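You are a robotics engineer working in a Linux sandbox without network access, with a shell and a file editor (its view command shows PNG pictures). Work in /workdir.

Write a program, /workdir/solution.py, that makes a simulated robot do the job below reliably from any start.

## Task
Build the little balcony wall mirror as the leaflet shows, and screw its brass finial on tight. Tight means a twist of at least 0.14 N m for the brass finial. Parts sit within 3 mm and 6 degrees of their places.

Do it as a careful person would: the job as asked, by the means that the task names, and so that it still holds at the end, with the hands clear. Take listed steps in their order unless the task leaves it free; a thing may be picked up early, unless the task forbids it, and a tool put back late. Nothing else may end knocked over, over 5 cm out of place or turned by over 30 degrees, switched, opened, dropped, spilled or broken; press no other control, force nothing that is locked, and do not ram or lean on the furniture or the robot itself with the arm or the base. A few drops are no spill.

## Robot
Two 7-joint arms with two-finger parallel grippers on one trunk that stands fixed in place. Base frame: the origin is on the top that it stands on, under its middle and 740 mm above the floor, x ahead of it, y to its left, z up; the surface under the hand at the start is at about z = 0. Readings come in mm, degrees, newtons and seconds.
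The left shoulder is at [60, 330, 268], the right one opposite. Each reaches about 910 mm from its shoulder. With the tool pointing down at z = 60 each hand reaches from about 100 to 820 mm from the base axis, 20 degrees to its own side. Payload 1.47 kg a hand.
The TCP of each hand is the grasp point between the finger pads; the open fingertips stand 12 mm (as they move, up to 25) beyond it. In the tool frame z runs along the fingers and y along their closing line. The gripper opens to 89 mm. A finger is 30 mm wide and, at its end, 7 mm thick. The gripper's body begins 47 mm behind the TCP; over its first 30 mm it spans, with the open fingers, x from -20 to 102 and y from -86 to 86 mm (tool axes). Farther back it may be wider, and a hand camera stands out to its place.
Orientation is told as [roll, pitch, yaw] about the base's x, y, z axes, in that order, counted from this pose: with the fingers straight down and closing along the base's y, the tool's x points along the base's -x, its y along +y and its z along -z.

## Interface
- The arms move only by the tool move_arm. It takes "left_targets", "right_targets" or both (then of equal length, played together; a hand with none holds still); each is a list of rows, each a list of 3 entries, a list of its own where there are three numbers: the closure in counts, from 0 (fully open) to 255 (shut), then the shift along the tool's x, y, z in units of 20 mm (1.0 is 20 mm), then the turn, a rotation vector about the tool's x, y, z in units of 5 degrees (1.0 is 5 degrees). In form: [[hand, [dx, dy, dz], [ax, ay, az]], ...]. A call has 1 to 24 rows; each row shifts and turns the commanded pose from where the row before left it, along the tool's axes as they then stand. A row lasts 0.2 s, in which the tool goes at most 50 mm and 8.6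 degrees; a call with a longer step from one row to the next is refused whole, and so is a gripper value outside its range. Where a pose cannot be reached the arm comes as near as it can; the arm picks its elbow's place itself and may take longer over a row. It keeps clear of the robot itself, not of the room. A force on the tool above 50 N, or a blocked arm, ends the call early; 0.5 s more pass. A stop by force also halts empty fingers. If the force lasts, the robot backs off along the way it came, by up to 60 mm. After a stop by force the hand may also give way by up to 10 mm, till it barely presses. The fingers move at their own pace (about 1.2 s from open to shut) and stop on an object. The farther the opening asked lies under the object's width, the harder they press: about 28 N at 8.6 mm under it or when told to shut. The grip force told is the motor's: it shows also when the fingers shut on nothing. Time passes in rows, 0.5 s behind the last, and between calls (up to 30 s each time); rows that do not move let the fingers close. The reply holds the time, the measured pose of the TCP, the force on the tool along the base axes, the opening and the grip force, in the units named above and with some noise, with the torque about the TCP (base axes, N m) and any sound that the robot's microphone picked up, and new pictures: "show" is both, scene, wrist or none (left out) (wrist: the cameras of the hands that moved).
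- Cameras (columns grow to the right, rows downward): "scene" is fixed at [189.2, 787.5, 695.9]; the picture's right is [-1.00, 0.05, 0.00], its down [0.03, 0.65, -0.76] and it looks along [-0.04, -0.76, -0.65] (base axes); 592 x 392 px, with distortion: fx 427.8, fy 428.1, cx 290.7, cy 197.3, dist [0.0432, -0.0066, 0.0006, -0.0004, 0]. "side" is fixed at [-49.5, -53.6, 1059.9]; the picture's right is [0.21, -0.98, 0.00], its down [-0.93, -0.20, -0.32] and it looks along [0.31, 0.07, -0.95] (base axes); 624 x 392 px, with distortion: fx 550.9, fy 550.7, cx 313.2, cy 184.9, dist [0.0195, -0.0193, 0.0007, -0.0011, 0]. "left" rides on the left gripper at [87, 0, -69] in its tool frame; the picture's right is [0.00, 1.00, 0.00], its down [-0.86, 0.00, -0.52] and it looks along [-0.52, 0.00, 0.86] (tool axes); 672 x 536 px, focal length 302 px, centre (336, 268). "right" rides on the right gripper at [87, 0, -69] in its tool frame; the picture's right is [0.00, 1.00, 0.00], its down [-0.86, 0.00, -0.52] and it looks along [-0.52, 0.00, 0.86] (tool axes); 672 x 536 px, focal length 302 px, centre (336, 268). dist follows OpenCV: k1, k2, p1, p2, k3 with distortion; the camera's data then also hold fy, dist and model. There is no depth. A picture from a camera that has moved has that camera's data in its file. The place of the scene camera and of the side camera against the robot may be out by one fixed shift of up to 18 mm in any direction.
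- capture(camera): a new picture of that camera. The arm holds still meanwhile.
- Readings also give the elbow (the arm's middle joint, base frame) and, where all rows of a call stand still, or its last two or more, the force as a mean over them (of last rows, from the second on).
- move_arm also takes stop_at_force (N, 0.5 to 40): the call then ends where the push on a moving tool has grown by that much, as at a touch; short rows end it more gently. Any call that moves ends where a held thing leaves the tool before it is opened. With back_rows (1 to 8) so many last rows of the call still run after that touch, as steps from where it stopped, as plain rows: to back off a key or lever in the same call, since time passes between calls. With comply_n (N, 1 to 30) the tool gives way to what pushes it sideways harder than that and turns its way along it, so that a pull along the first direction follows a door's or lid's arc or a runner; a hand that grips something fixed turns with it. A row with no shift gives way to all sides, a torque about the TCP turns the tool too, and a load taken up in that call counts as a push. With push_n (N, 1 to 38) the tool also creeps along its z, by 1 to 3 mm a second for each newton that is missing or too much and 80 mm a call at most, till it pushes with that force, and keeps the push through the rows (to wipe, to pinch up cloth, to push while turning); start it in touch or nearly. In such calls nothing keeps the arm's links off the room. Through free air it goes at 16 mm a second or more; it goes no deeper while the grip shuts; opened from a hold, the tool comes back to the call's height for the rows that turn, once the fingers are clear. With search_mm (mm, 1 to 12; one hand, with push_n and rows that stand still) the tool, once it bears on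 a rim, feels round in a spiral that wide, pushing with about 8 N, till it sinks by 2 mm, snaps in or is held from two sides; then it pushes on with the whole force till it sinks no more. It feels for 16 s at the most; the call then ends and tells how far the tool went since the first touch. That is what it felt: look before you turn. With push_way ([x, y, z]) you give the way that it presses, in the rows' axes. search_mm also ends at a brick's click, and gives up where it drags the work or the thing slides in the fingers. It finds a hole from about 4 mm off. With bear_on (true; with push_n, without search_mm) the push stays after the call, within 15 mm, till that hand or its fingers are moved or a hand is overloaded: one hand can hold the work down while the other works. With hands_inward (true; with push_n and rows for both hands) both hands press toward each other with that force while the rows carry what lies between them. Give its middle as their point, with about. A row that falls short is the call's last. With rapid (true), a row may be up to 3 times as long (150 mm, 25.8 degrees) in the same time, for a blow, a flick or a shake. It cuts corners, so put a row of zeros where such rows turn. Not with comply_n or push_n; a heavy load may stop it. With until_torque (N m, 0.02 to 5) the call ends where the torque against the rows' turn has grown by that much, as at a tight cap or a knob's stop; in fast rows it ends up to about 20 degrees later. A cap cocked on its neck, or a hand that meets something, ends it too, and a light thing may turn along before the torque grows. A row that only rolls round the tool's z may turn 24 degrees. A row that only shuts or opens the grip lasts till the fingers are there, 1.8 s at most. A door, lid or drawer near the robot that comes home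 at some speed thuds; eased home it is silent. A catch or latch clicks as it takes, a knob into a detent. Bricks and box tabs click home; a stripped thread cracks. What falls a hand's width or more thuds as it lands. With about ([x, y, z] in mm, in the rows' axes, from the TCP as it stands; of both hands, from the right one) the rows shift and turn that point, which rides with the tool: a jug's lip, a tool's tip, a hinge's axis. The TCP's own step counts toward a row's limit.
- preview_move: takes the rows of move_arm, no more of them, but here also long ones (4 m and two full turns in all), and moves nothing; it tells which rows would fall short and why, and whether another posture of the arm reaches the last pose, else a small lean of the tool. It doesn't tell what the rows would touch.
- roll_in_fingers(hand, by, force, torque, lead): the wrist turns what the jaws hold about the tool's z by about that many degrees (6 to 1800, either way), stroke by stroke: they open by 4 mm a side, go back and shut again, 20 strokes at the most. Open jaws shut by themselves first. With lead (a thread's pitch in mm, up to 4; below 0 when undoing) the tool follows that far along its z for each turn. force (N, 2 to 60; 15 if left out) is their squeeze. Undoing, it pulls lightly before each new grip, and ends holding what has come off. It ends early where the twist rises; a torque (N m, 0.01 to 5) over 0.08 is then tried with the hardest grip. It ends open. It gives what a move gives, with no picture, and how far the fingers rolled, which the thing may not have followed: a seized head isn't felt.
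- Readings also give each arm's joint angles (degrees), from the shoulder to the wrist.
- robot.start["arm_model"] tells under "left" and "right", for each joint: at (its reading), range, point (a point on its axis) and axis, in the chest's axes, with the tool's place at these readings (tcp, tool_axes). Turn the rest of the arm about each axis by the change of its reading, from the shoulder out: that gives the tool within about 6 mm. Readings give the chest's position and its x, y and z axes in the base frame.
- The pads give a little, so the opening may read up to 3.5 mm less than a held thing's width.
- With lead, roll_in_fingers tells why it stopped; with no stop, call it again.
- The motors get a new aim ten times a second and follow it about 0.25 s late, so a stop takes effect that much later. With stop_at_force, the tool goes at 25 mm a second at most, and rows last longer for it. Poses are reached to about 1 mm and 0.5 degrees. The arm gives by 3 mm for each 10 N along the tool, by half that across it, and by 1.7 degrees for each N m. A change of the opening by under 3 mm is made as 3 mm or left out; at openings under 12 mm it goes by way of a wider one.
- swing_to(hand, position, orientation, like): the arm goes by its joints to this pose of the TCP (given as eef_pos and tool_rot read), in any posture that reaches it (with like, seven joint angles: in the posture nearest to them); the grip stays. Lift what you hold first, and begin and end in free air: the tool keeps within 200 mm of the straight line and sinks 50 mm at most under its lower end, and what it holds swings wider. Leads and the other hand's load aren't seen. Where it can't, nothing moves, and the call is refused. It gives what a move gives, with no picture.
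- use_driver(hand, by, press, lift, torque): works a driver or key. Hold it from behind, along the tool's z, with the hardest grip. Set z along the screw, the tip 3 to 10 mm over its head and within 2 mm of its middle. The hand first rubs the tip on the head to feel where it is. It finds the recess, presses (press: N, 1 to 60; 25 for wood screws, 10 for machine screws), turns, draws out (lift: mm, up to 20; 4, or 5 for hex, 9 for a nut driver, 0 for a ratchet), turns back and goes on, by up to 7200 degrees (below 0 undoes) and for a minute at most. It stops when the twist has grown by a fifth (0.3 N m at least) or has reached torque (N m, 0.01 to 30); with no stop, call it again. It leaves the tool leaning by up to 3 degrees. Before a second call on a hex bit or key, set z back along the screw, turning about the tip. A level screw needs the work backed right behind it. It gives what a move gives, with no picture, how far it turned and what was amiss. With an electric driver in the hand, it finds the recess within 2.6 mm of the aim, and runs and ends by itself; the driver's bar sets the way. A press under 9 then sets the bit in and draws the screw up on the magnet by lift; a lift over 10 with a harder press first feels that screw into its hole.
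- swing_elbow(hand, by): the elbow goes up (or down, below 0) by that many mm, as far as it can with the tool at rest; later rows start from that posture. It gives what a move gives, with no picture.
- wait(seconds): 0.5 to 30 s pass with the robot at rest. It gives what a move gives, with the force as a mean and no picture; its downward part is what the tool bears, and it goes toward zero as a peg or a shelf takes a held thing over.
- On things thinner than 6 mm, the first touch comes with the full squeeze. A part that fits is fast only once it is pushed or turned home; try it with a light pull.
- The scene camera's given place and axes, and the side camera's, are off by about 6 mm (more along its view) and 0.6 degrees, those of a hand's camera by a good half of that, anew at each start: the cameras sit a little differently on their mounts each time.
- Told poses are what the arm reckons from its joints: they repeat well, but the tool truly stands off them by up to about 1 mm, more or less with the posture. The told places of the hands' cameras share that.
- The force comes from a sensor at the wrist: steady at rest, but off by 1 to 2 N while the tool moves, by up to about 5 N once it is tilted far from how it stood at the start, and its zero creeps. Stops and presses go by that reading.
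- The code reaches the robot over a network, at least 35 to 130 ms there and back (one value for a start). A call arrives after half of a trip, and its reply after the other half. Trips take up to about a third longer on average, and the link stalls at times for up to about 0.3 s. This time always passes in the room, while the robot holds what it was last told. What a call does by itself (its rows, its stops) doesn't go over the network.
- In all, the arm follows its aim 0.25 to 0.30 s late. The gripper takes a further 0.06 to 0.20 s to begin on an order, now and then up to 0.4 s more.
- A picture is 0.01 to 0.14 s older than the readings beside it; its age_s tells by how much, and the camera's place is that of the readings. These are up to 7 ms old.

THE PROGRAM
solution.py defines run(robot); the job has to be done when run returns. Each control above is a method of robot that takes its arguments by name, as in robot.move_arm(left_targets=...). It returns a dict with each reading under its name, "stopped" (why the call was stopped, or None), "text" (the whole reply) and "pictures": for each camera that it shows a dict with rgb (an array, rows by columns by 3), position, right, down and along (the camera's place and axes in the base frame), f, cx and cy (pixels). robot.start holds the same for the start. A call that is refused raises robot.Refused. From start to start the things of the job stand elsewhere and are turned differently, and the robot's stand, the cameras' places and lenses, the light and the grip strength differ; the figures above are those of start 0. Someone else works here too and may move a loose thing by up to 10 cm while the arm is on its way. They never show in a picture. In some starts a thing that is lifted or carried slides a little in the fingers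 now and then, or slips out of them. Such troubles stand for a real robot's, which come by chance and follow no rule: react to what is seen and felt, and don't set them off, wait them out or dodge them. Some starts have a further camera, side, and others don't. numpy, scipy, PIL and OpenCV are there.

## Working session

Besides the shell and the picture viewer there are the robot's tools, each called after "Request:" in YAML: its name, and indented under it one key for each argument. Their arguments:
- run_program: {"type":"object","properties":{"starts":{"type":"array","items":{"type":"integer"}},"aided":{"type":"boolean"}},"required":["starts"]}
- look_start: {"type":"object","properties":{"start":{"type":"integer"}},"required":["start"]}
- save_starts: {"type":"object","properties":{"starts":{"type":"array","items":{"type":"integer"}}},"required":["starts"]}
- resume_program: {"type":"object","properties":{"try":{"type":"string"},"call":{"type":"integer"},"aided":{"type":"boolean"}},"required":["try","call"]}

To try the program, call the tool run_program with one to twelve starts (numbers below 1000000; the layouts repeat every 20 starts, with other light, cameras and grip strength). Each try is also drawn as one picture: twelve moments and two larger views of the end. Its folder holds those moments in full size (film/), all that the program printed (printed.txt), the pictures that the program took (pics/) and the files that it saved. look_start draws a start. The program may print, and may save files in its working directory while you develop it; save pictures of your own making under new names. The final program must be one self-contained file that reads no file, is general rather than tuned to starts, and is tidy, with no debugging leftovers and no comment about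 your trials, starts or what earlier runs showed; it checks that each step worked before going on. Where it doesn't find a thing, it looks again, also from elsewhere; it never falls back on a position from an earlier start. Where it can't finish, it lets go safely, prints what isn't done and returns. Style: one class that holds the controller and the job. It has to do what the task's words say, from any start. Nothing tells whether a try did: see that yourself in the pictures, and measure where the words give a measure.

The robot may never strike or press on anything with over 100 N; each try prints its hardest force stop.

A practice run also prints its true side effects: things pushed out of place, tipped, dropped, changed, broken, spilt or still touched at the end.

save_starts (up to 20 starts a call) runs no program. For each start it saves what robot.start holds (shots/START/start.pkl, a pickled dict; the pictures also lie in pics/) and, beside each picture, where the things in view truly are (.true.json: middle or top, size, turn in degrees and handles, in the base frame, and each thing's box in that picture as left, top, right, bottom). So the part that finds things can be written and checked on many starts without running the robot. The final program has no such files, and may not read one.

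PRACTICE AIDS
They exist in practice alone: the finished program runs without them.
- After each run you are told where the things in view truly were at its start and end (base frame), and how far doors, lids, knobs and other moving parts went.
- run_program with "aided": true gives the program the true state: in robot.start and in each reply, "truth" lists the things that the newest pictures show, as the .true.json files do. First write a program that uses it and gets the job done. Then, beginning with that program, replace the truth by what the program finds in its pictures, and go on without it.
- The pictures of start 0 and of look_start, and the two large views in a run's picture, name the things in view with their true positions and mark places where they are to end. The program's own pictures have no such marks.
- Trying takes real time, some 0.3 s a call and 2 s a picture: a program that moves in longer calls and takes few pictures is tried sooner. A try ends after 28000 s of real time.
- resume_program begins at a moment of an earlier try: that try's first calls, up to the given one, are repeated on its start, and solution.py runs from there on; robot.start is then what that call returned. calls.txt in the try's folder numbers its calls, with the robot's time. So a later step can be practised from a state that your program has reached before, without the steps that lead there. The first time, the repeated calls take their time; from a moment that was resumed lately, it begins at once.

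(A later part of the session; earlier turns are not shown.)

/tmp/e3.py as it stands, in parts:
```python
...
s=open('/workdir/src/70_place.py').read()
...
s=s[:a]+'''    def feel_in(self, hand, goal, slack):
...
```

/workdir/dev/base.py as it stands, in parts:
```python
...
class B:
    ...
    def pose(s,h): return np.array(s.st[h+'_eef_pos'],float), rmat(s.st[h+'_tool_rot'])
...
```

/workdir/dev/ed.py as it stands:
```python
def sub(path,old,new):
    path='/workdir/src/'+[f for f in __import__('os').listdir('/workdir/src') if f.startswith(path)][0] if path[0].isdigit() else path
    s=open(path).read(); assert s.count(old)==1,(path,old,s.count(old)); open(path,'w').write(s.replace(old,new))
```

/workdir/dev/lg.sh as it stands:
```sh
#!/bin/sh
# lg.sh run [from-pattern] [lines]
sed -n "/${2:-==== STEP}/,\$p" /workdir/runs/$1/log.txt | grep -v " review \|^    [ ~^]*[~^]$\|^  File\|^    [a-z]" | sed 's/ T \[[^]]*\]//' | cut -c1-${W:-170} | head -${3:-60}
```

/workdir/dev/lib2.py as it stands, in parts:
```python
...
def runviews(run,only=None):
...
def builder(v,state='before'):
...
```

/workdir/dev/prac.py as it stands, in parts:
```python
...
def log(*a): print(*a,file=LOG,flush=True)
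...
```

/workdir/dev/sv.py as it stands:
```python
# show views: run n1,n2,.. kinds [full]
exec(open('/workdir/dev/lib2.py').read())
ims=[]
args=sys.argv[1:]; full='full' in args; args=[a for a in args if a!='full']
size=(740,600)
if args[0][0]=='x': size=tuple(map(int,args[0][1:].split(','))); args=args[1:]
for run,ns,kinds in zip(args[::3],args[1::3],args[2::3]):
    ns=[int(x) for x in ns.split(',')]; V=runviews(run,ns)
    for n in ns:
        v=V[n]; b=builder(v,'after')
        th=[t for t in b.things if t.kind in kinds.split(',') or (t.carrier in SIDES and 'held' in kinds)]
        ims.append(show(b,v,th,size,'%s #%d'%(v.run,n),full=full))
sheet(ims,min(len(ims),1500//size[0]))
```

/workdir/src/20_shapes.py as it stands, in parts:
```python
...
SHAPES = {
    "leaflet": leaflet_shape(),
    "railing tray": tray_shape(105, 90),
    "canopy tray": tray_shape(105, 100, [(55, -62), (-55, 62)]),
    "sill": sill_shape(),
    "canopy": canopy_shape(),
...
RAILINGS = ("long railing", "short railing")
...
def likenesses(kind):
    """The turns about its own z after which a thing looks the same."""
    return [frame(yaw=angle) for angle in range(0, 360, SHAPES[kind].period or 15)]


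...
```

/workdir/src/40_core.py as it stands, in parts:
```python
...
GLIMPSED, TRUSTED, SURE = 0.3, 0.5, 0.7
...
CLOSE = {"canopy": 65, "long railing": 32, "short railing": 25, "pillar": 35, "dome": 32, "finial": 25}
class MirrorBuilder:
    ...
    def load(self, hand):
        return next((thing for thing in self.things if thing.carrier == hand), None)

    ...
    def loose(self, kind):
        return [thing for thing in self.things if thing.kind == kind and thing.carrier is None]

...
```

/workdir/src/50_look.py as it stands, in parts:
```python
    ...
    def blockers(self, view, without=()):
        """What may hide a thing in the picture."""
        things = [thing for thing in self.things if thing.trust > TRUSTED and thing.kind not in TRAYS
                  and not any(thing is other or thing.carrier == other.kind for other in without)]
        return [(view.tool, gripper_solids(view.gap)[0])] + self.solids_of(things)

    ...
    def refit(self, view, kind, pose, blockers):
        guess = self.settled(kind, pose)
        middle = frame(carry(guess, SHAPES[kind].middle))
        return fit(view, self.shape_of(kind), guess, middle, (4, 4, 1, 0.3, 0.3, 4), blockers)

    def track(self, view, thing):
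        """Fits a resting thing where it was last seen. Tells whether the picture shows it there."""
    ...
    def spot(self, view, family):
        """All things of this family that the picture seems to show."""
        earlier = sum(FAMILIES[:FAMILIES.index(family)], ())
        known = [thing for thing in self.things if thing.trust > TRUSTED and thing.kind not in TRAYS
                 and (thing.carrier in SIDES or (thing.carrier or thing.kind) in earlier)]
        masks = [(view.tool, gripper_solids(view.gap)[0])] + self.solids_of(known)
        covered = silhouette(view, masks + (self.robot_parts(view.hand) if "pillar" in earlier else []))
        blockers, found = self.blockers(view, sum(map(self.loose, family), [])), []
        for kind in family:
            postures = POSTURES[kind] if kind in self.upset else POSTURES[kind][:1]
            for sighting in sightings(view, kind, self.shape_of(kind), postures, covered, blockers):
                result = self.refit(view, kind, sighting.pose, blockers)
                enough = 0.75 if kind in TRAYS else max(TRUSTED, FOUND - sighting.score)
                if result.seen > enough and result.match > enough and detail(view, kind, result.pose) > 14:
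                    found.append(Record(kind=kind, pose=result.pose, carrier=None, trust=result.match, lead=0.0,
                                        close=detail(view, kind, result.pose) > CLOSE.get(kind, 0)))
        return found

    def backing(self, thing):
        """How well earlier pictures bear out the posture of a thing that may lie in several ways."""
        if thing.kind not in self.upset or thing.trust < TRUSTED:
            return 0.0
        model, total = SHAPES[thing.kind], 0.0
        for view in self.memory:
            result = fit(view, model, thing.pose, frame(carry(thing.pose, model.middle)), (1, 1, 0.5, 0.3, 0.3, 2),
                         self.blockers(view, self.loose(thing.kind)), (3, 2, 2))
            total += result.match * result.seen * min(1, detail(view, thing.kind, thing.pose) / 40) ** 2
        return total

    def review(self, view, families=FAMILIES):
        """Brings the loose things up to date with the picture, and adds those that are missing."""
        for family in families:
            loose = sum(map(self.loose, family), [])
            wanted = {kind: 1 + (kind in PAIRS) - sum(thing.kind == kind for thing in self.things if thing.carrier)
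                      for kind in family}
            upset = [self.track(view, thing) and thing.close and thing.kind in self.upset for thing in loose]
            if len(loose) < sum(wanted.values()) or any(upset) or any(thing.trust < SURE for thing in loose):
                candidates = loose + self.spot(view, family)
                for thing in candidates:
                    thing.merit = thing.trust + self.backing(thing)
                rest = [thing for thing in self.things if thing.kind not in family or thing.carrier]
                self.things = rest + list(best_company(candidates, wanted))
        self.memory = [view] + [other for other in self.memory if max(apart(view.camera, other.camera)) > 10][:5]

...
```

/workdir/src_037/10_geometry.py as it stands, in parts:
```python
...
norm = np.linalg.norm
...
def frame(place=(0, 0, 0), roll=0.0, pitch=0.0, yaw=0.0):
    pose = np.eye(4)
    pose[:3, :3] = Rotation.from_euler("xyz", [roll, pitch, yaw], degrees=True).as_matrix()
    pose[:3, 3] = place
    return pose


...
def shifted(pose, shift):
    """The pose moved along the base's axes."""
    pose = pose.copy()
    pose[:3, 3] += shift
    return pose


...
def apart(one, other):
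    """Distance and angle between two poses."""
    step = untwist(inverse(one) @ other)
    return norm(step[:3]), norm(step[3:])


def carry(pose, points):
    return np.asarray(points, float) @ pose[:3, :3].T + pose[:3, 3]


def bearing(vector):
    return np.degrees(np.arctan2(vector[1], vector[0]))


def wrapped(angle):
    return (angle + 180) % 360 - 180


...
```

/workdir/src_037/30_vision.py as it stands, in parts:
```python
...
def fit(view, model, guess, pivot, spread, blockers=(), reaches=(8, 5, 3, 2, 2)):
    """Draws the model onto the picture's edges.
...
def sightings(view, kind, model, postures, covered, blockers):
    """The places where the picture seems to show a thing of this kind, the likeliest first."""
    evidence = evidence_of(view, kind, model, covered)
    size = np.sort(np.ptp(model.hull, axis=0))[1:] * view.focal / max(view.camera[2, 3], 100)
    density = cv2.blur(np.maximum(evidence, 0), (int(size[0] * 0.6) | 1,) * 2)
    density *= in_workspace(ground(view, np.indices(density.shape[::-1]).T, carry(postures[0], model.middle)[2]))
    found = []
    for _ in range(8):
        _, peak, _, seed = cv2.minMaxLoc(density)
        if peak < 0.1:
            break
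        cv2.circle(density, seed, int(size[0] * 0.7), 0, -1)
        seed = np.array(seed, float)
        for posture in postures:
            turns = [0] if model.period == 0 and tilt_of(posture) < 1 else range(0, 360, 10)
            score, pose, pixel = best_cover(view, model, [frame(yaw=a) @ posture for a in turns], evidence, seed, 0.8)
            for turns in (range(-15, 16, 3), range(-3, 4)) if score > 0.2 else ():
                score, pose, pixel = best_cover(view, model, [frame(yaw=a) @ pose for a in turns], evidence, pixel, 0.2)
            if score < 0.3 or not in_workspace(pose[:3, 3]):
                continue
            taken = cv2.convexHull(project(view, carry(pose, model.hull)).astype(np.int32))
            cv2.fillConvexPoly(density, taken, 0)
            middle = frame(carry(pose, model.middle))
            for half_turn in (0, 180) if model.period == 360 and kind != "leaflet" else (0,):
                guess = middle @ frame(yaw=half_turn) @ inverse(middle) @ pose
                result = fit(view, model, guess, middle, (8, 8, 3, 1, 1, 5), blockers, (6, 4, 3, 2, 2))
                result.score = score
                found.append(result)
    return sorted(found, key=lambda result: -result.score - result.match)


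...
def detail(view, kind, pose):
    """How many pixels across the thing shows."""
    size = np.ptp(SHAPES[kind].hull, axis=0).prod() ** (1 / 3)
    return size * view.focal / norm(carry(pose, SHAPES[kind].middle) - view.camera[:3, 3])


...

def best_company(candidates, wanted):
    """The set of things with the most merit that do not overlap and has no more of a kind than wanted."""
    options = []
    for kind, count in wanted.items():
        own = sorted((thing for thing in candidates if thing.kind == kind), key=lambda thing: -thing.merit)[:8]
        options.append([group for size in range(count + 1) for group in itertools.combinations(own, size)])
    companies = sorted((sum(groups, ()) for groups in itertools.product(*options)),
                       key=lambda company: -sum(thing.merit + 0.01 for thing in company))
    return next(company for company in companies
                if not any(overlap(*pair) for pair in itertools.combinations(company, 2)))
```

```bash
cd /workdir; python3 - <<'E'
import glob,re,numpy as np
tot=0
for f in sorted(glob.glob('runs/0[23][0-9]_*/log.txt')):
    if int(f[5:8])<27: continue
    out=[]
    for l in open(f):
        m=re.match(r'#(\d+) hold ([a-z ]+?) m([\d.]+) s([\d.]+) m([\d.]+).*\[(.*)\] gap ([\d.]+)',l)
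        if m:
            v=np.array(eval('['+m[6]+']')); tot+=1
            if np.linalg.norm(v[:3])>2.2 or np.linalg.norm(v[3:])>3.5: out.append('#%s %s m%s/%s %s'%(m[1],m[2],m[3],m[5],v[[0,2,4]].tolist()))
    if out: print(f[5:-8],' | '.join(out)[:330])
print(tot)
E
W=220 dev/lg.sh 038_start55 "STEP 7" 40 | grep -v "previews None"
```

```text
032_start1 #51 short railing m0.68/0.82 [-0.8, -0.3, 4.6] | #188 pillar m0.58/0.69 [0.3, 3.1, 0.4] | #417 canopy m0.71/0.88 [0.5, 3.7, -1.7]
032_start13 #294 dome m0.49/0.49 [-7.0, 12.0, 16.6] | #556 dome m0.46/0.57 [3.2, 0.4, -11.6]
032_start14 #208 pillar m0.53/0.54 [12.7, 11.0, -48.6] | #215 pillar m0.40/0.54 [-16.7, 5.8, 64.2]
032_start16 #296 pillar m0.43/0.47 [13.0, 14.7, -49.6] | #316 pillar m0.48/0.62 [-0.2, -2.9, 1.0] | #321 pillar m0.56/0.51 [0.2, 9.5, -1.5]
032_start17 #56 short railing m0.62/0.92 [-1.6, 0.1, 7.7] | #269 canopy m0.82/0.96 [0.8, 3.6, -2.8]
032_start3 #229 pillar m0.47/0.46 [11.2, 4.1, -41.2]
032_start7 #188 pillar m0.49/0.53 [13.2, 10.8, -50.7] | #195 pillar m0.48/0.48 [-13.5, 0.8, 47.9] | #326 dome m0.44/0.46 [-7.3, 11.5, 14.3] | #672 dome m0.46/0.45 [-14.8, 18.7, 91.4]
036_start12 #352 finial m0.70/0.88 [-3.0, 3.7, 5.9]
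036_start20 #57 short railing m0.67/0.94 [-1.0, 0.4, 4.9]
036_start25 #166 long railing m0.70/0.91 [-0.8, 0.5, 3.7]
036_start31 #314 finial m0.65/0.81 [-3.7, 5.6, 7.7]
036_start39 #96 short railing m0.76/0.94 [-0.8, 0.4, 3.9]
036_start7 #309 finial m0.65/0.84 [-3.1, 2.0, 6.9] | #396 finial m0.75/0.90 [-0.1, 2.5, -4.5]
038_start43 #504 short railing m0.28/0.76 [-4.4, 2.7, 16.7] | #538 short railing m0.67/0.93 [-2.0, 0.6, 6.0] | #613 short railing m0.39/0.62 [-1.4, 3.3, 7.4] | #675 short railing m0.49/0.62 [-0.8, 4.2, 3.1]
038_start44 #52 short railing m0.21/0.29 [-0.9, 9.8, 7.7] | #58 short railing m0.22/0.25 [0.8, 15.0, -2.6] | #64 short railing m0.33/0.34 [-3.6, -0.9, 12.8]
038_start49 #361 finial m0.54/0.68 [-0.3, 1.9, -4.2]
038_start50 #372 finial m0.68/0.81 [-0.0, 1.8, -4.4]
038_start55 #288 canopy m0.95/0.95 [0.7, 2.3, -1.8] | #291 canopy m0.14/0.97 [0.7, 4.2, -2.6]
038_start57 #56 short railing m0.74/0.91 [-1.1, 0.3, 3.6]
038_start59 #242 canopy m0.98/0.98 [1.2, 3.2, -2.7] | #354 finial m0.75/0.87 [-3.4, 3.6, 7.8]
1300
==== STEP 7 finial t434
plan right land finial [ 122.1 -218.6    9.6] y34.6 t90.0 1.4s 6 previews cost 25.1 tool [ 124.5 -216.9   33. ] hd -145 lean -15 local [23.3  0.   2.9]
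plan right land finial [ 122.  -219.     9.6] y33.9 t90.0 1.2s 4 previews cost 25.2 tool [ 129.6 -213.9   33.2] hd -146 lean -30 local [23.6  0.   9.1]
#368 hold finial m0.79 s1.00 m0.78 s1.00  [-0.3, 0.2, -0.2, 0.0, 0.1, 0.0] gap 20.7
#369 hold finial m0.79 s1.00 m0.78 s1.00  [-0.0, 0.0, 0.0, -0.0, 0.0, -0.0] gap 20.7
leads_on True [180.  -26.3   9.6] y89.9 t90.0 1.1s
PRESS finial short 5.6 at [180.5, -16.6, 33.8] F [-0.2, 0.5, -0.2] #374
plan right land finial [186.9 -20.3  13.1] y94.4 t111.9 1.6s 4 previews cost 22.2 tool [186.5 -15.   34.2] hd -86 lean -22 local [21.5  0.  -3. ]
plan left land finial [186.9 -20.3  13.1] y94.4 t111.9 1.5s 7 previews cost 24.4 tool [185.9  -6.9  33.2] hd -266 lean -8 local [-23.6   0.    4.9]
#403 hold finial m0.82 s1.00 m0.82 s1.00  [0.1, -0.5, 0.1, 0.0, 0.1, 0.0] gap 19.9
#404 hold finial m0.76 s1.00 m0.78 s1.00  [-0.0, 0.0, -0.0, -0.0, -0.0, -0.0] gap 19.9
leads_on True [194.1  -1.8   9.6] y-149.9 t89.9 1.2s
   #407 t512 swing_to {} -> [193.   -5.6 102.7] F [-0.3  0.2 -0.2] gap 0.0 | stopped (right hand): the held thing left the tool; the commanded pose is now the measured one | 
SETBACK #407 RuntimeError: the right hand is stopped on its way | add add fetch set_aside travel swing
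==== STEP 7 finial t516
SETBACK #438 RuntimeError: there is no way to take the finial | add add fetch choose
==== STEP 7 finial t577
SETBACK #440 RuntimeError: there is no way to take the finial | add add fetch choose
==== STEP 7 finial t581
SETBACK #441 RuntimeError: there is no way to take the finial | add add fetch choose
```

```bash
cd /workdir; cat > dev/t42.py <<'E'
exec(open('/workdir/dev/lib2.py').read())
V=runviews('038_start57',[154,161])
for n,v in V.items():
    b=builder(v,'after')
    for t in b.loose('pillar'):
        r=b.refit(v,'pillar',t.pose,b.blockers(v,[t])); print(n,t.pose[:3,3],'seen %.2f match %.2f detail %.0f'%(r.seen,r.match,detail(v,'pillar',t.pose)),r.change)
E
python3 dev/t42.py; python3 dev/sv.py x740,600 038_start57 154,161 pillar full; sed -n 152,163p runs/038_start57/calls.txt | tr '\n' ';'
```

```text
154 [253.91 252.04   6.79] seen 1.00 match 0.72 detail 34 [ 0.06  0.01 -0.26  0.15 -0.11 -0.02 -0.34]
154 [222.56 178.33   7.35] seen 1.00 match 0.62 detail 35 [-1.21  0.8  -0.54 -0.34 -0.17  0.01 -0.18]
161 [253.92 252.06   6.81] seen 1.00 match 0.72 detail 34 [-0.01  0.01 -0.2   0.15 -0.08 -0.02 -0.38]
161 [222.56 178.33   7.35] seen 1.00 match 0.64 detail 35 [-1.22  0.88 -0.53 -0.35 -0.2   0.02 -0.1 ]
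152 187.6 s move_arm;153 192.4 s swing_to;154 192.5 s capture;155 193.1 s preview_move;156 193.2 s preview_move;157 193.3 s preview_move;158 193.4 s preview_move;159 194.2 s move_arm;160 194.9 s move_arm;161 195.0 s capture;162 195.7 s preview_move;163 195.8 s preview_move;
```

View /workdir/pics/a.png

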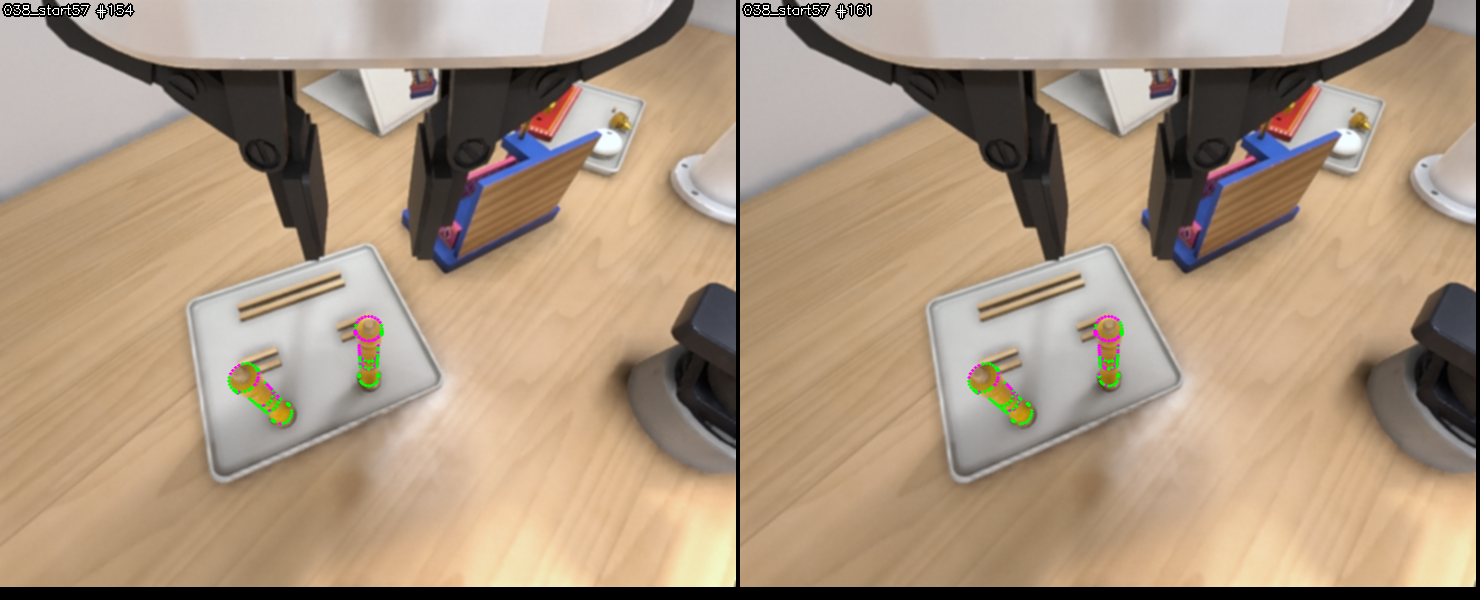

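```bash
cd /workdir; W=200 dev/lg.sh 036_start39 "#131 t171" 8; for r in runs/036_* runs/038_*; do echo -n "${r#runs/}:$(grep -c '^leads_on' $r/log.txt)/$(sed -n '/STEP 7/,$p' $r/log.txt | grep -c '^PRESS finial short.*at \[[^]]*, [0-9][0-9]\.[0-9]*\]') "; done; echo; cat dev/t30.py
```

```text
   #131 t171 swing_to {} -> [354.8 139.6 141.7] F [0.3 0.6 0.4] gap 0.0 | stopped (left hand): the held thing left the tool; the commanded pose is now the measured one | 
SETBACK #131 RuntimeError: the left hand is stopped on its way | add add insert line_up travel swing
==== STEP 2 long railing t175
plan left seat long railing [365.2 162.4  -0.2] y90.3 t0.5 0.4s 4 previews cost 5.4 tool [365.1 119.2  45.3] hd -270 lean -0 local [-43.    0.   45.7]
#156 hold long railing m0.81 s0.88 m0.91 s0.87  [0.2, 0.4, -0.0, 0.1, -0.4, -0.2] gap 6.0
#162 hold long railing m0.78 s0.88 m0.84 s0.92  [0.1, 0.0, 0.0, -0.1, 0.2, 0.0] gap 6.0
#162 sill True 0.85 [0.13, 0.42, -0.16, 0.1, -0.21, -0.06] z-0.06
#165 hold long railing m0.78 s0.88 m0.85 s0.89  [-0.0, 0.0, -0.0, 0.1, -0.0, -0.0] gap 6.0
036_start12:2/2 036_start14:5/2 036_start16:4/2 036_start18:3/2 036_start20:3/3 036_start24:0/0 036_start25:1/0 036_start29:2/2 036_start3:0/0 036_start31:3/3 036_start39:3/2 036_start7:3/3 038_start41:4/2 038_start42:3/2 038_start43:4/0 038_start44:9/0 038_start46:1/1 038_start48:4/2 038_start49:2/2 038_start50:2/2 038_start53:2/2 038_start55:3/1 038_start57:0/0 038_start59:3/2 
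# offline: plan + route for all steps
exec(open('/workdir/dev/t18.py').read().split("if __name__")[0])
END={4:-750,5:-750,6:-650,9:-650,1:-650,12:-650,13:-700,14:-650,15:-750,16:-780,17:-780,18:-780,2:-700,3:-780,7:-700,8:-750}
def put(b,h,P,j=None):
    j=joints_for(b.arms[h],P) if j is None else j
    b.readings[h+'_eef_pos']=P[:3,3]; b.readings[h+'_tool_rot']=Rotation.from_matrix((P@FINGERS_DOWN)[:3,:3]).as_euler('xyz',degrees=True); b.readings[h+'_joint angles']=j
def go(b,h,G):
    t0=time.time()
    try: z,f,l=b.route(h,G,0)
    except RuntimeError:
        print('   NOWAY',h,b.tool(h)[:3,3],b.angles(h),G[:3,3],round(heading_of(G)),joints_for(b.arms[h],G))
        put(b,h,G); return 'NOWAY'
    a=f.pose[0,3]-b.tool(h)[0,3]; put(b,h,G,joints_for(b.arms[h],G,l.joints))
    return ('(%d+%.0f+%.0f)'%(z,a,l.pose[0,3]-G[0,3]) if a>1 or l.pose[0,3]-G[0,3]>1 or z>330 else '')+('!%.0fs'%(time.time()-t0) if time.time()-t0>5 else '')
def walk(b,first=0):
    out=[]; T0=time.time(); notes=[]
    def park(h):
        P=tool_pose((400,max(SIDES[h]*560,b.table_end+140),480),180)
        if apart(b.tool(h),P)[0]>10: r=go(b,h,P); 'NOWAY' in r and notes.append('parkNOWAY')
    b.park=park
    for i,st in enumerate(STEPS):
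        th=b.loose(st.kind)[0]; o=''
        for rep in range(4 if i>=first else 0):
            try: p,direct=b.choose(st,th); h=p.hand
            except RuntimeError as e: o+='FAIL'; break
            park(OTHER[h]); b.readings[h+'_finger_gap']=p.grasp.width+16
            o+='%s%s%.0f'%(h[0],'' if direct else '*',p.cost)+go(b,h,shifted(p.tool,UP*110))
            hold=inverse(p.grasp.tool); th.carrier=h; old=th.pose; th.pose=hold; b.readings[h+'_finger_gap']=p.grasp.width; put(b,h,shifted(p.tool,UP*75),joints_for(b.arms[h],shifted(p.tool,UP*75),b.angles(h)))
            if direct: L=next(b.seatings(h,st,th,hold,p.grasp.width,-1.5)); o+='a%d'%L.arc if i==7 else ''
            else:
                Ls=best_of(b.landings(h,th,b.free_spots(h,th),np.inf,hold,p.grasp.width),24)
                k=next((k for k,L in enumerate(Ls) if b.leads_on(h,st,L.tool@hold)),None); L=Ls[k or 0]; o+='[%s %s t%.0f]'%(k,(L.tool@hold)[:3,3].round().astype(int).tolist(),tilt_of(L.tool@hold))
            o+='>'+go(b,h,shifted(L.tool,UP*(st.entry+70 if direct else 80)))+' '
            if direct: break
            th.carrier=None; th.pose=b.settled(th.kind,L.tool@hold)
        out.append(o); th.carrier='sill'; th.pose=st.seat
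    return '|'.join(out)+' %s %.0fs'%(notes or '',time.time()-T0)
if __name__=='__main__':
  for s in map(int,sys.argv[1].split(',')):
    b=layout(s); b.table_end=END.get(s,-700)
    print(s,walk(b,int(sys.argv[2]) if len(sys.argv)>2 else 0),flush=True)
```

```bash
cd /workdir; python3 - <<'E'
exec(open('dev/ed.py').read())
sub('30',"""    density = cv2.blur(np.maximum(evidence, 0), (int(size[0] * 0.6) | 1,) * 2)
""","""    width = int(size[0] * 0.6) | 1
    density = cv2.blur(np.maximum(evidence, 0), (width, width))
""")
sub('30',"""            cv2.fillConvexPoly(density, taken, 0)
""","""            cv2.polylines(cv2.fillConvexPoly(density, taken, 0), [taken], True, 0, width)
""")
sub('30',"""def best_company(candidates, wanted):""",'''def distinct(things):
    """The things, less each that is just another fit of a more trusted one."""
    kept = []
    for thing in sorted(things, key=lambda thing: -thing.trust):
        twins = (other.pose @ turn for other in kept if other.kind == thing.kind for turn in likenesses(thing.kind))
        if all(max(np.divide(apart(thing.pose, twin), (4, 12))) > 1 for twin in twins):
            kept.append(thing)
    return kept


def best_company(candidates, wanted):''')
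sub('50',"""                                        close=detail(view, kind, result.pose) > CLOSE.get(kind, 0)))
        return found
""","""                                        close=detail(view, kind, result.pose) > CLOSE.get(kind, 0)))
        return distinct(found)
""")
sub('50','''    def backing(self, thing):
        """How well earlier pictures bear out the posture of a thing that may lie in several ways."""
        if thing.kind not in self.upset or thing.trust < TRUSTED:
            return 0.0
        model, total = SHAPES[thing.kind], 0.0
        for view in self.memory:
            result = fit(view, model, thing.pose, frame(carry(thing.pose, model.middle)), (1, 1, 0.5, 0.3, 0.3, 2),
                         self.blockers(view, self.loose(thing.kind)), (3, 2, 2))
            total += result.match * result.seen * min(1, detail(view, thing.kind, thing.pose) / 40) ** 2
        return total
''','''    def ambiguous(self, kind):
        """A thing that has been upset may lie in several ways, and two short railings look like a long one."""
        return kind in self.upset or kind in RAILINGS

    def merit(self, thing, rivals):
        """How well the pictures bear the thing out. A railing counts by its length, and only a close match does."""
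        model, shares = SHAPES[thing.kind], [(thing.trust, 1.0)]
        for view in self.memory if self.ambiguous(thing.kind) and thing.trust > TRUSTED else ():
            result = fit(view, model, thing.pose, frame(carry(thing.pose, model.middle)), (1, 1, 0.5, 0.3, 0.3, 2),
                         self.blockers(view, rivals), (3, 2, 2))
            shares.append((result.match, result.seen * min(1, detail(view, thing.kind, thing.pose) / 40) ** 2))
        power, size = (4, np.ptp(model.hull[:, 0]) / 72) if thing.kind in RAILINGS else (1, 1)
        return size * sum(match ** power * weight for match, weight in shares)
''')
sub('50',"""            upset = [self.track(view, thing) and thing.close and thing.kind in self.upset for thing in loose]
            if len(loose) < sum(wanted.values()) or any(upset) or any(thing.trust < SURE for thing in loose):
""","""            doubts = [self.track(view, thing) and thing.close and self.ambiguous(thing.kind) for thing in loose]
            if len(loose) < sum(wanted.values()) or any(doubts) or any(thing.trust < SURE for thing in loose):
""")
sub('50',"thing.merit = thing.trust + self.backing(thing)","thing.merit = self.merit(thing, loose)")
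E
cat > dev/t43.py <<'E'
# replay of the railing search over the survey and the first pick views; 'bad' starts from the false company
exec(open('/workdir/dev/lib2.py').read())
def verdict(b,truth):
    T=[x for x in truth if x['name'] in RAILINGS]; o=''
    for t in sorted(sum(map(b.loose,RAILINGS),[]),key=lambda t:t.kind):
        c=carry(t.pose,SHAPES[t.kind].middle); x=min([x for x in T if x['name']==t.kind],key=lambda x:norm(c-x['centre']))
        e=norm(c-x['centre']); flip=t.kind[0]=='s' and abs(wrapped(bearing(t.pose[:3,0])-x['yaw']))>20
        o+=t.kind[0].upper() if e>12 else 'f' if flip else '.'
    return o
def one(run):
    V=pickle.load(open('/workdir/runs/%s/views.pkl'%run,'rb'))
    ns=[n for n,d in V.items() if 'after' in d and 'readings' in d]
    ns=list(itertools.takewhile(lambda n:not any(c for k,p,c,t in V[n]['after']),ns))[:20]
    if len(ns)<10: return
    V=runviews(run,ns); truth={}
    for v in V.values():
        for x in v.truth or []:
            if x['name'] in RAILINGS: truth[(x['name'],round(x['centre'][0]/15),round(x['centre'][1]/15))]=x
    truth=list(truth.values())
    if len(truth)<3: return
    last=V[ns[-1]]; b=builder(last,'after'); good=[t for t in b.things if t.kind in RAILINGS]; b.things=[t for t in b.things if t.kind not in RAILINGS]
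    out=[]; t0=time.time()
    for n in ns:
        b.readings.update(V[n].readings); b.review(V[n],[RAILINGS]); out.append(verdict(b,truth))
    dt=time.time()-t0; bad=[]
    L=[t for t in b.loose('long railing')]; S=b.loose('short railing')
    if len(L)==1 and len(S)==2 and out[-1]=='...':
        L=L[0]; mid=(S[0].pose[:3,3]+S[1].pose[:3,3])/2
        b.things=[t for t in b.things if t.kind not in RAILINGS]+[Record(kind=k,pose=p,carrier=None,trust=0.86,lead=0.0,close=False) for k,p in
            (('long railing',shifted(L.pose,mid-L.pose[:3,3])@frame((6,0,0))),('short railing',L.pose@frame((42,0,0))),('short railing',L.pose@frame((-42,0,0),yaw=180)))]
        b.memory=[V[n] for n in ns[:-2][::-1][:6]]
        for n in ns[-2:]:
            b.readings.update(V[n].readings); b.review(V[n],[RAILINGS]); bad.append(verdict(b,truth))
    print(run,' '.join(o or '-' for o in out),'| from false:',bad,'%.0fs'%dt,flush=True)
for run in sys.argv[1:]: one(run)
E
R=$(ls runs | grep "^03[68]"); (echo $R | tr ' ' '\n' | OMP_NUM_THREADS=1 timeout 570 xargs -P2 -n3 python3 dev/t43.py) 2>&1 | tail -30
```

```text
036_start18 . . . .. .. .. .. ... ... ... ... ... ... ... ... ... | from false: ['..S', '..S'] 14s
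036_start14 - - - .f LS LS LS LSS LSS LSS LSS LSS LSS LSS ... ..f | from false: [] 10s
036_start16 .. .. .. ... ... ... ... ... ... ... ... ... ... ... | from false: ['..f', 'LS'] 10s
036_start20 - - - .. .. .. .. .. ... ... ... ... ... ... ... ... | from false: ['..S', '..S'] 14s
036_start24 . . . ... ... ... ... ... ... ... ... ... ... ... ... ... | from false: ['..S', '..S'] 9s
036_start25 - - - LS LSS LSS LSS LSS LSS LSS LSS LSS LSS LSS ... ... | from false: ['...', '...'] 17s
036_start31 - - - LS ... ... ... ... ... ... ... ... ... ... ... ... | from false: ['LSS', 'LSS'] 7s
036_start29 - - - f . . . .S ... ... ... ... ... ... ... ... | from false: ['LSS', 'LSS'] 8s
Traceback (most recent call last):
  File "/workdir/dev/t43.py", line 35, in <module>
    for run in sys.argv[1:]: one(run)
                             ~~~^^^^^
  File "/workdir/dev/t43.py", line 12, in one
    ns=[n for n,d in V.items() if 'after' in d and 'readings' in d]
                     ^^^^^^^
AttributeError: 'NoneType' object has no attribute 'items'
036_start39 - - - L LS LS LS ... ... ... ... ... ... ... ... ... | from false: ['...', '...'] 11s
038_start41 - - - S ... ... ... ... ... ... ... ... ... ... ... ... ... ... ... ... | from false: ['LSS', 'LSS'] 6s
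038_start42 - - - .. ... ... ... ... ... ... ... ... ... ... ... ... | from false: ['LSS', 'LSS'] 6s
036_start7 L L L ... ... ... ... ... ... ... ... ... ... ... ... ... | from false: ['..S', '..f'] 8s
038_start44 . . . ... ... ... ... ... ... ... ... ... ... ... ... ... | from false: ['..S', '..S'] 8s
038_start43 . . . .. .. .. .. .. ... ... ... ... ... ... ... ... ... | from false: ['...', '...'] 18s
038_start46 - - - . .S .S .S .. ... ... ... ... ... ... ... ... | from false: ['..S', '..S'] 10s
038_start49 - - - . . . . .S ... ... ... ... ... ... ... ... | from false: ['..S', '..S'] 9s
038_start48 - - - LS LSS LSS LSS LSS LSS LSS LSS LSS LSS LSS LS LS | from false: [] 12s
038_start50 - - - .f ... ... ... ... ... ... ... ... ... ... ... ... | from false: ['LSS', 'LSS'] 6s
038_start55 - L L ..S .fS ..S ..S ..S ..S ..S ..S ..S ..S ..S ... ... ... ... | from false: ['LS', 'LS'] 11s
038_start53 - - - ... ... ... ... ... ... ... ... ... ... ... ... ... | from false: ['..S', '..S'] 8s
038_start57 . . . ... ... ... ... ... ... ... ... ... ... ... ... ... | from false: ['...', '..f'] 11s
038_start59 - - - L LS LS LS ... ... ... ... ... ... ... ... ... | from false: ['..S', '..f'] 13s
```

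```bash
cd /workdir; grep review runs/038_start48/log.txt | head -16 | sed 's/leal.*canc:[^ ]*//' | cut -c1-150; cat > dev/t44.py <<'E'
exec(open('/workdir/dev/lib2.py').read())
run=sys.argv[1]; ns=list(map(int,sys.argv[2].split(',')))
V=runviews(run,ns); b=builder(V[ns[-1]],'after'); b.things=[t for t in b.things if t.kind not in RAILINGS]
T=[x for v in V.values() for x in v.truth if x['name'] in RAILINGS]
_bc=best_company
def best_company(c,w):
    r=_bc(c,w); out=[]
    for t in c:
        m=carry(t.pose,SHAPES[t.kind].middle); x=min([x for x in T if x['name']==t.kind],key=lambda x:norm(m-x['centre']))
        out.append('%s%s %.2f/%.2f e%.0f,%.0f'%('*'*any(t is o for o in r),t.kind[:1],t.trust,t.merit,norm(m-x['centre']),wrapped(bearing(t.pose[:3,0])-x['yaw'])))
    print(n,' | '.join(out)); return r
for n in ns:
    b.readings.update(V[n].readings); b.review(V[n],[RAILINGS])
E
python3 dev/t44.py 038_start48 $(grep review runs/038_start48/log.txt | head -15 | sed 's/#\([0-9]*\).*/\1/' | paste -sd,)
```

```text
#3 review right 3.8s:  domd:0.84
#5 review right 6.0s:  domd:0.89
#8 review right 3.3s:  domd:0.80 finf:0.83
#12 review right 3.4s:  shor:1.00(e5,0,0) pilp:0.78(e6,0,0) pilp:0.72(e6,0,0) domd:0.92 finf:0.83
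#14 review right 4.2s:  lonr:0.82 shor:1.00 shor:0.80 pilp:0.82 pilp:0.77 domd:0.92 finf:0.84
#16 review right 0.3s:  lonr:0.82 shor:1.00 shor:0.80 pilp:0.82 pilp:0.87 domd:0.92 finf:0.84
#18 review right 0.3s:  lonr:0.82 shor:1.00 shor:0.80 pilp:0.82 pilp:0.87 domd:0.92 finf:0.84
#20 review right 0.4s:  lonr:0.86 shor:1.00 shor:0.97 pilp:0.82 pilp:0.87 domd:0.92 finf:0.87
#24 review left 0.3s:  lonr:0.86 shor:1.00 shor:0.97 pilp:0.82 pilp:0.87 domd:0.92 finf:0.87
#26 review left 0.2s:  lonr:0.86 shor:1.00 shor:0.97 pilp:0.82 pilp:0.87 domd:0.92 finf:0.87
#28 review left 0.3s:  lonr:0.86 shor:1.00 shor:0.97 pilp:0.82 pilp:0.87 domd:0.92 finf:0.87
#30 review left 0.3s:  lonr:0.86 shor:1.00 shor:0.98 pilp:0.82 pilp:0.87 domd:0.92 finf:0.87
#32 review left 0.3s:  lonr:0.86 shor:1.00 shor:0.98 pilp:0.82 pilp:0.87 domd:1.00 finf:0.87
#34 review left 0.3s:  lonr:0.86 shor:1.00 shor:0.99 pilp:0.82 pilp:0.87 domd:1.00 finf:0.87
plan left seat short railing [216.2 229.6   4.7] y-89.9 t0.2 1.1s 0 previews None
plan right seat short railing [216.2 229.6   4.7] y-89.9 t0.2 0.7s 0 previews NoneTraceback (most recent call last):
  File "/workdir/dev/t44.py", line 2, in <module>
    run=sys.argv[1]; ns=list(map(int,sys.argv[2].split(',')))
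                        ~~~~^^^^^^^^^^^^^^^^^^^^^^^^^^^^^^^^^
ValueError: invalid literal for int() with base 10: 'plan'
```

```bash
cd /workdir; ns(){ grep "^#[0-9]* review" runs/$1/log.txt | head -$2 | sed 's/#\([0-9]*\).*/\1/' | paste -sd,; }; python3 dev/t44.py 038_start48 $(ns 038_start48 15) | cut -c1-420;  python3 dev/t44.py 038_start55 $(ns 038_start55 15) | cut -c1-420
```

```text
3 
5 
8 
12 s 0.99/1.02 e1,0 | s 0.96/0.91 e1,-180 | *l 0.94/1.80 e60,-180 | s 0.94/0.78 e1,-0 | s 0.91/0.68 e1,-180 | *s 0.81/0.47 e61,0 | s 0.69/0.26 e61,-180
14 *l 0.94/2.42 e60,-180 | *s 0.81/0.53 e60,1 | l 0.82/1.14 e1,-180 | s 0.80/0.67 e1,0 | s 0.79/0.54 e1,0 | s 0.78/0.47 e60,1 | s 0.75/0.39 e60,-180 | s 0.73/0.40 e1,-180 | s 0.72/0.49 e1,-180 | *s 0.62/0.15 e60,180 | l 0.61/0.93 e60,-180 | s 0.60/0.13 e60,0
16 *l 0.99/2.80 e60,-180 | *s 0.81/0.60 e61,-1 | *s 0.62/0.17 e60,180 | s 0.97/1.24 e0,0 | s 0.95/1.10 e0,-180 | s 0.80/0.57 e61,-1 | s 0.68/0.33 e61,179
18 *l 0.99/3.21 e60,-180 | *s 0.81/0.66 e61,-1 | *s 0.62/0.17 e61,-180 | s 0.75/0.86 e1,-0 | s 0.68/0.68 e1,180 | l 0.67/1.02 e1,-180 | s 0.59/0.14 e61,-180 | s 0.56/0.34 e61,0 | s 0.51/0.23 e61,-180
41 l 0.98/3.85 e61,-180 | *s 0.60/0.36 e60,0 | s 0.56/0.16 e64,-180 | *l 0.99/3.88 e61,-180 | s 0.95/1.18 e1,0 | s 0.94/1.62 e1,0 | s 0.94/1.45 e0,-180 | s 0.91/1.00 e1,-180 | s 0.79/0.75 e7,0 | s 0.57/0.33 e60,0 | s 0.51/0.27 e60,-180
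3 
5 *l 0.77/0.77 e61,-180
8 *l 0.77/0.84 e61,-180
12 l 0.86/1.29 e60,-180 | *l 0.92/1.68 e1,-180 | *s 0.88/0.66 e1,-0 | l 0.85/1.26 e60,-180 | s 0.84/0.55 e1,180 | s 0.83/0.51 e60,-180 | s 0.83/0.53 e60,0 | *s 0.73/0.29 e25,180 | s 0.67/0.21 e25,0 | s 0.63/0.18 e74,0 | s 0.60/0.15 e75,-180
40 *l 0.92/2.53 e0,-180 | *s 0.98/1.57 e1,0 | s 0.87/0.79 e30,-180 | *s 0.99/1.29 e1,0 | s 0.98/1.57 e1,0 | s 0.97/1.11 e1,-180 | s 0.95/1.31 e1,-180 | l 0.90/2.27 e61,-180 | s 0.69/0.44 e60,0 | s 0.65/0.37 e61,-180
```

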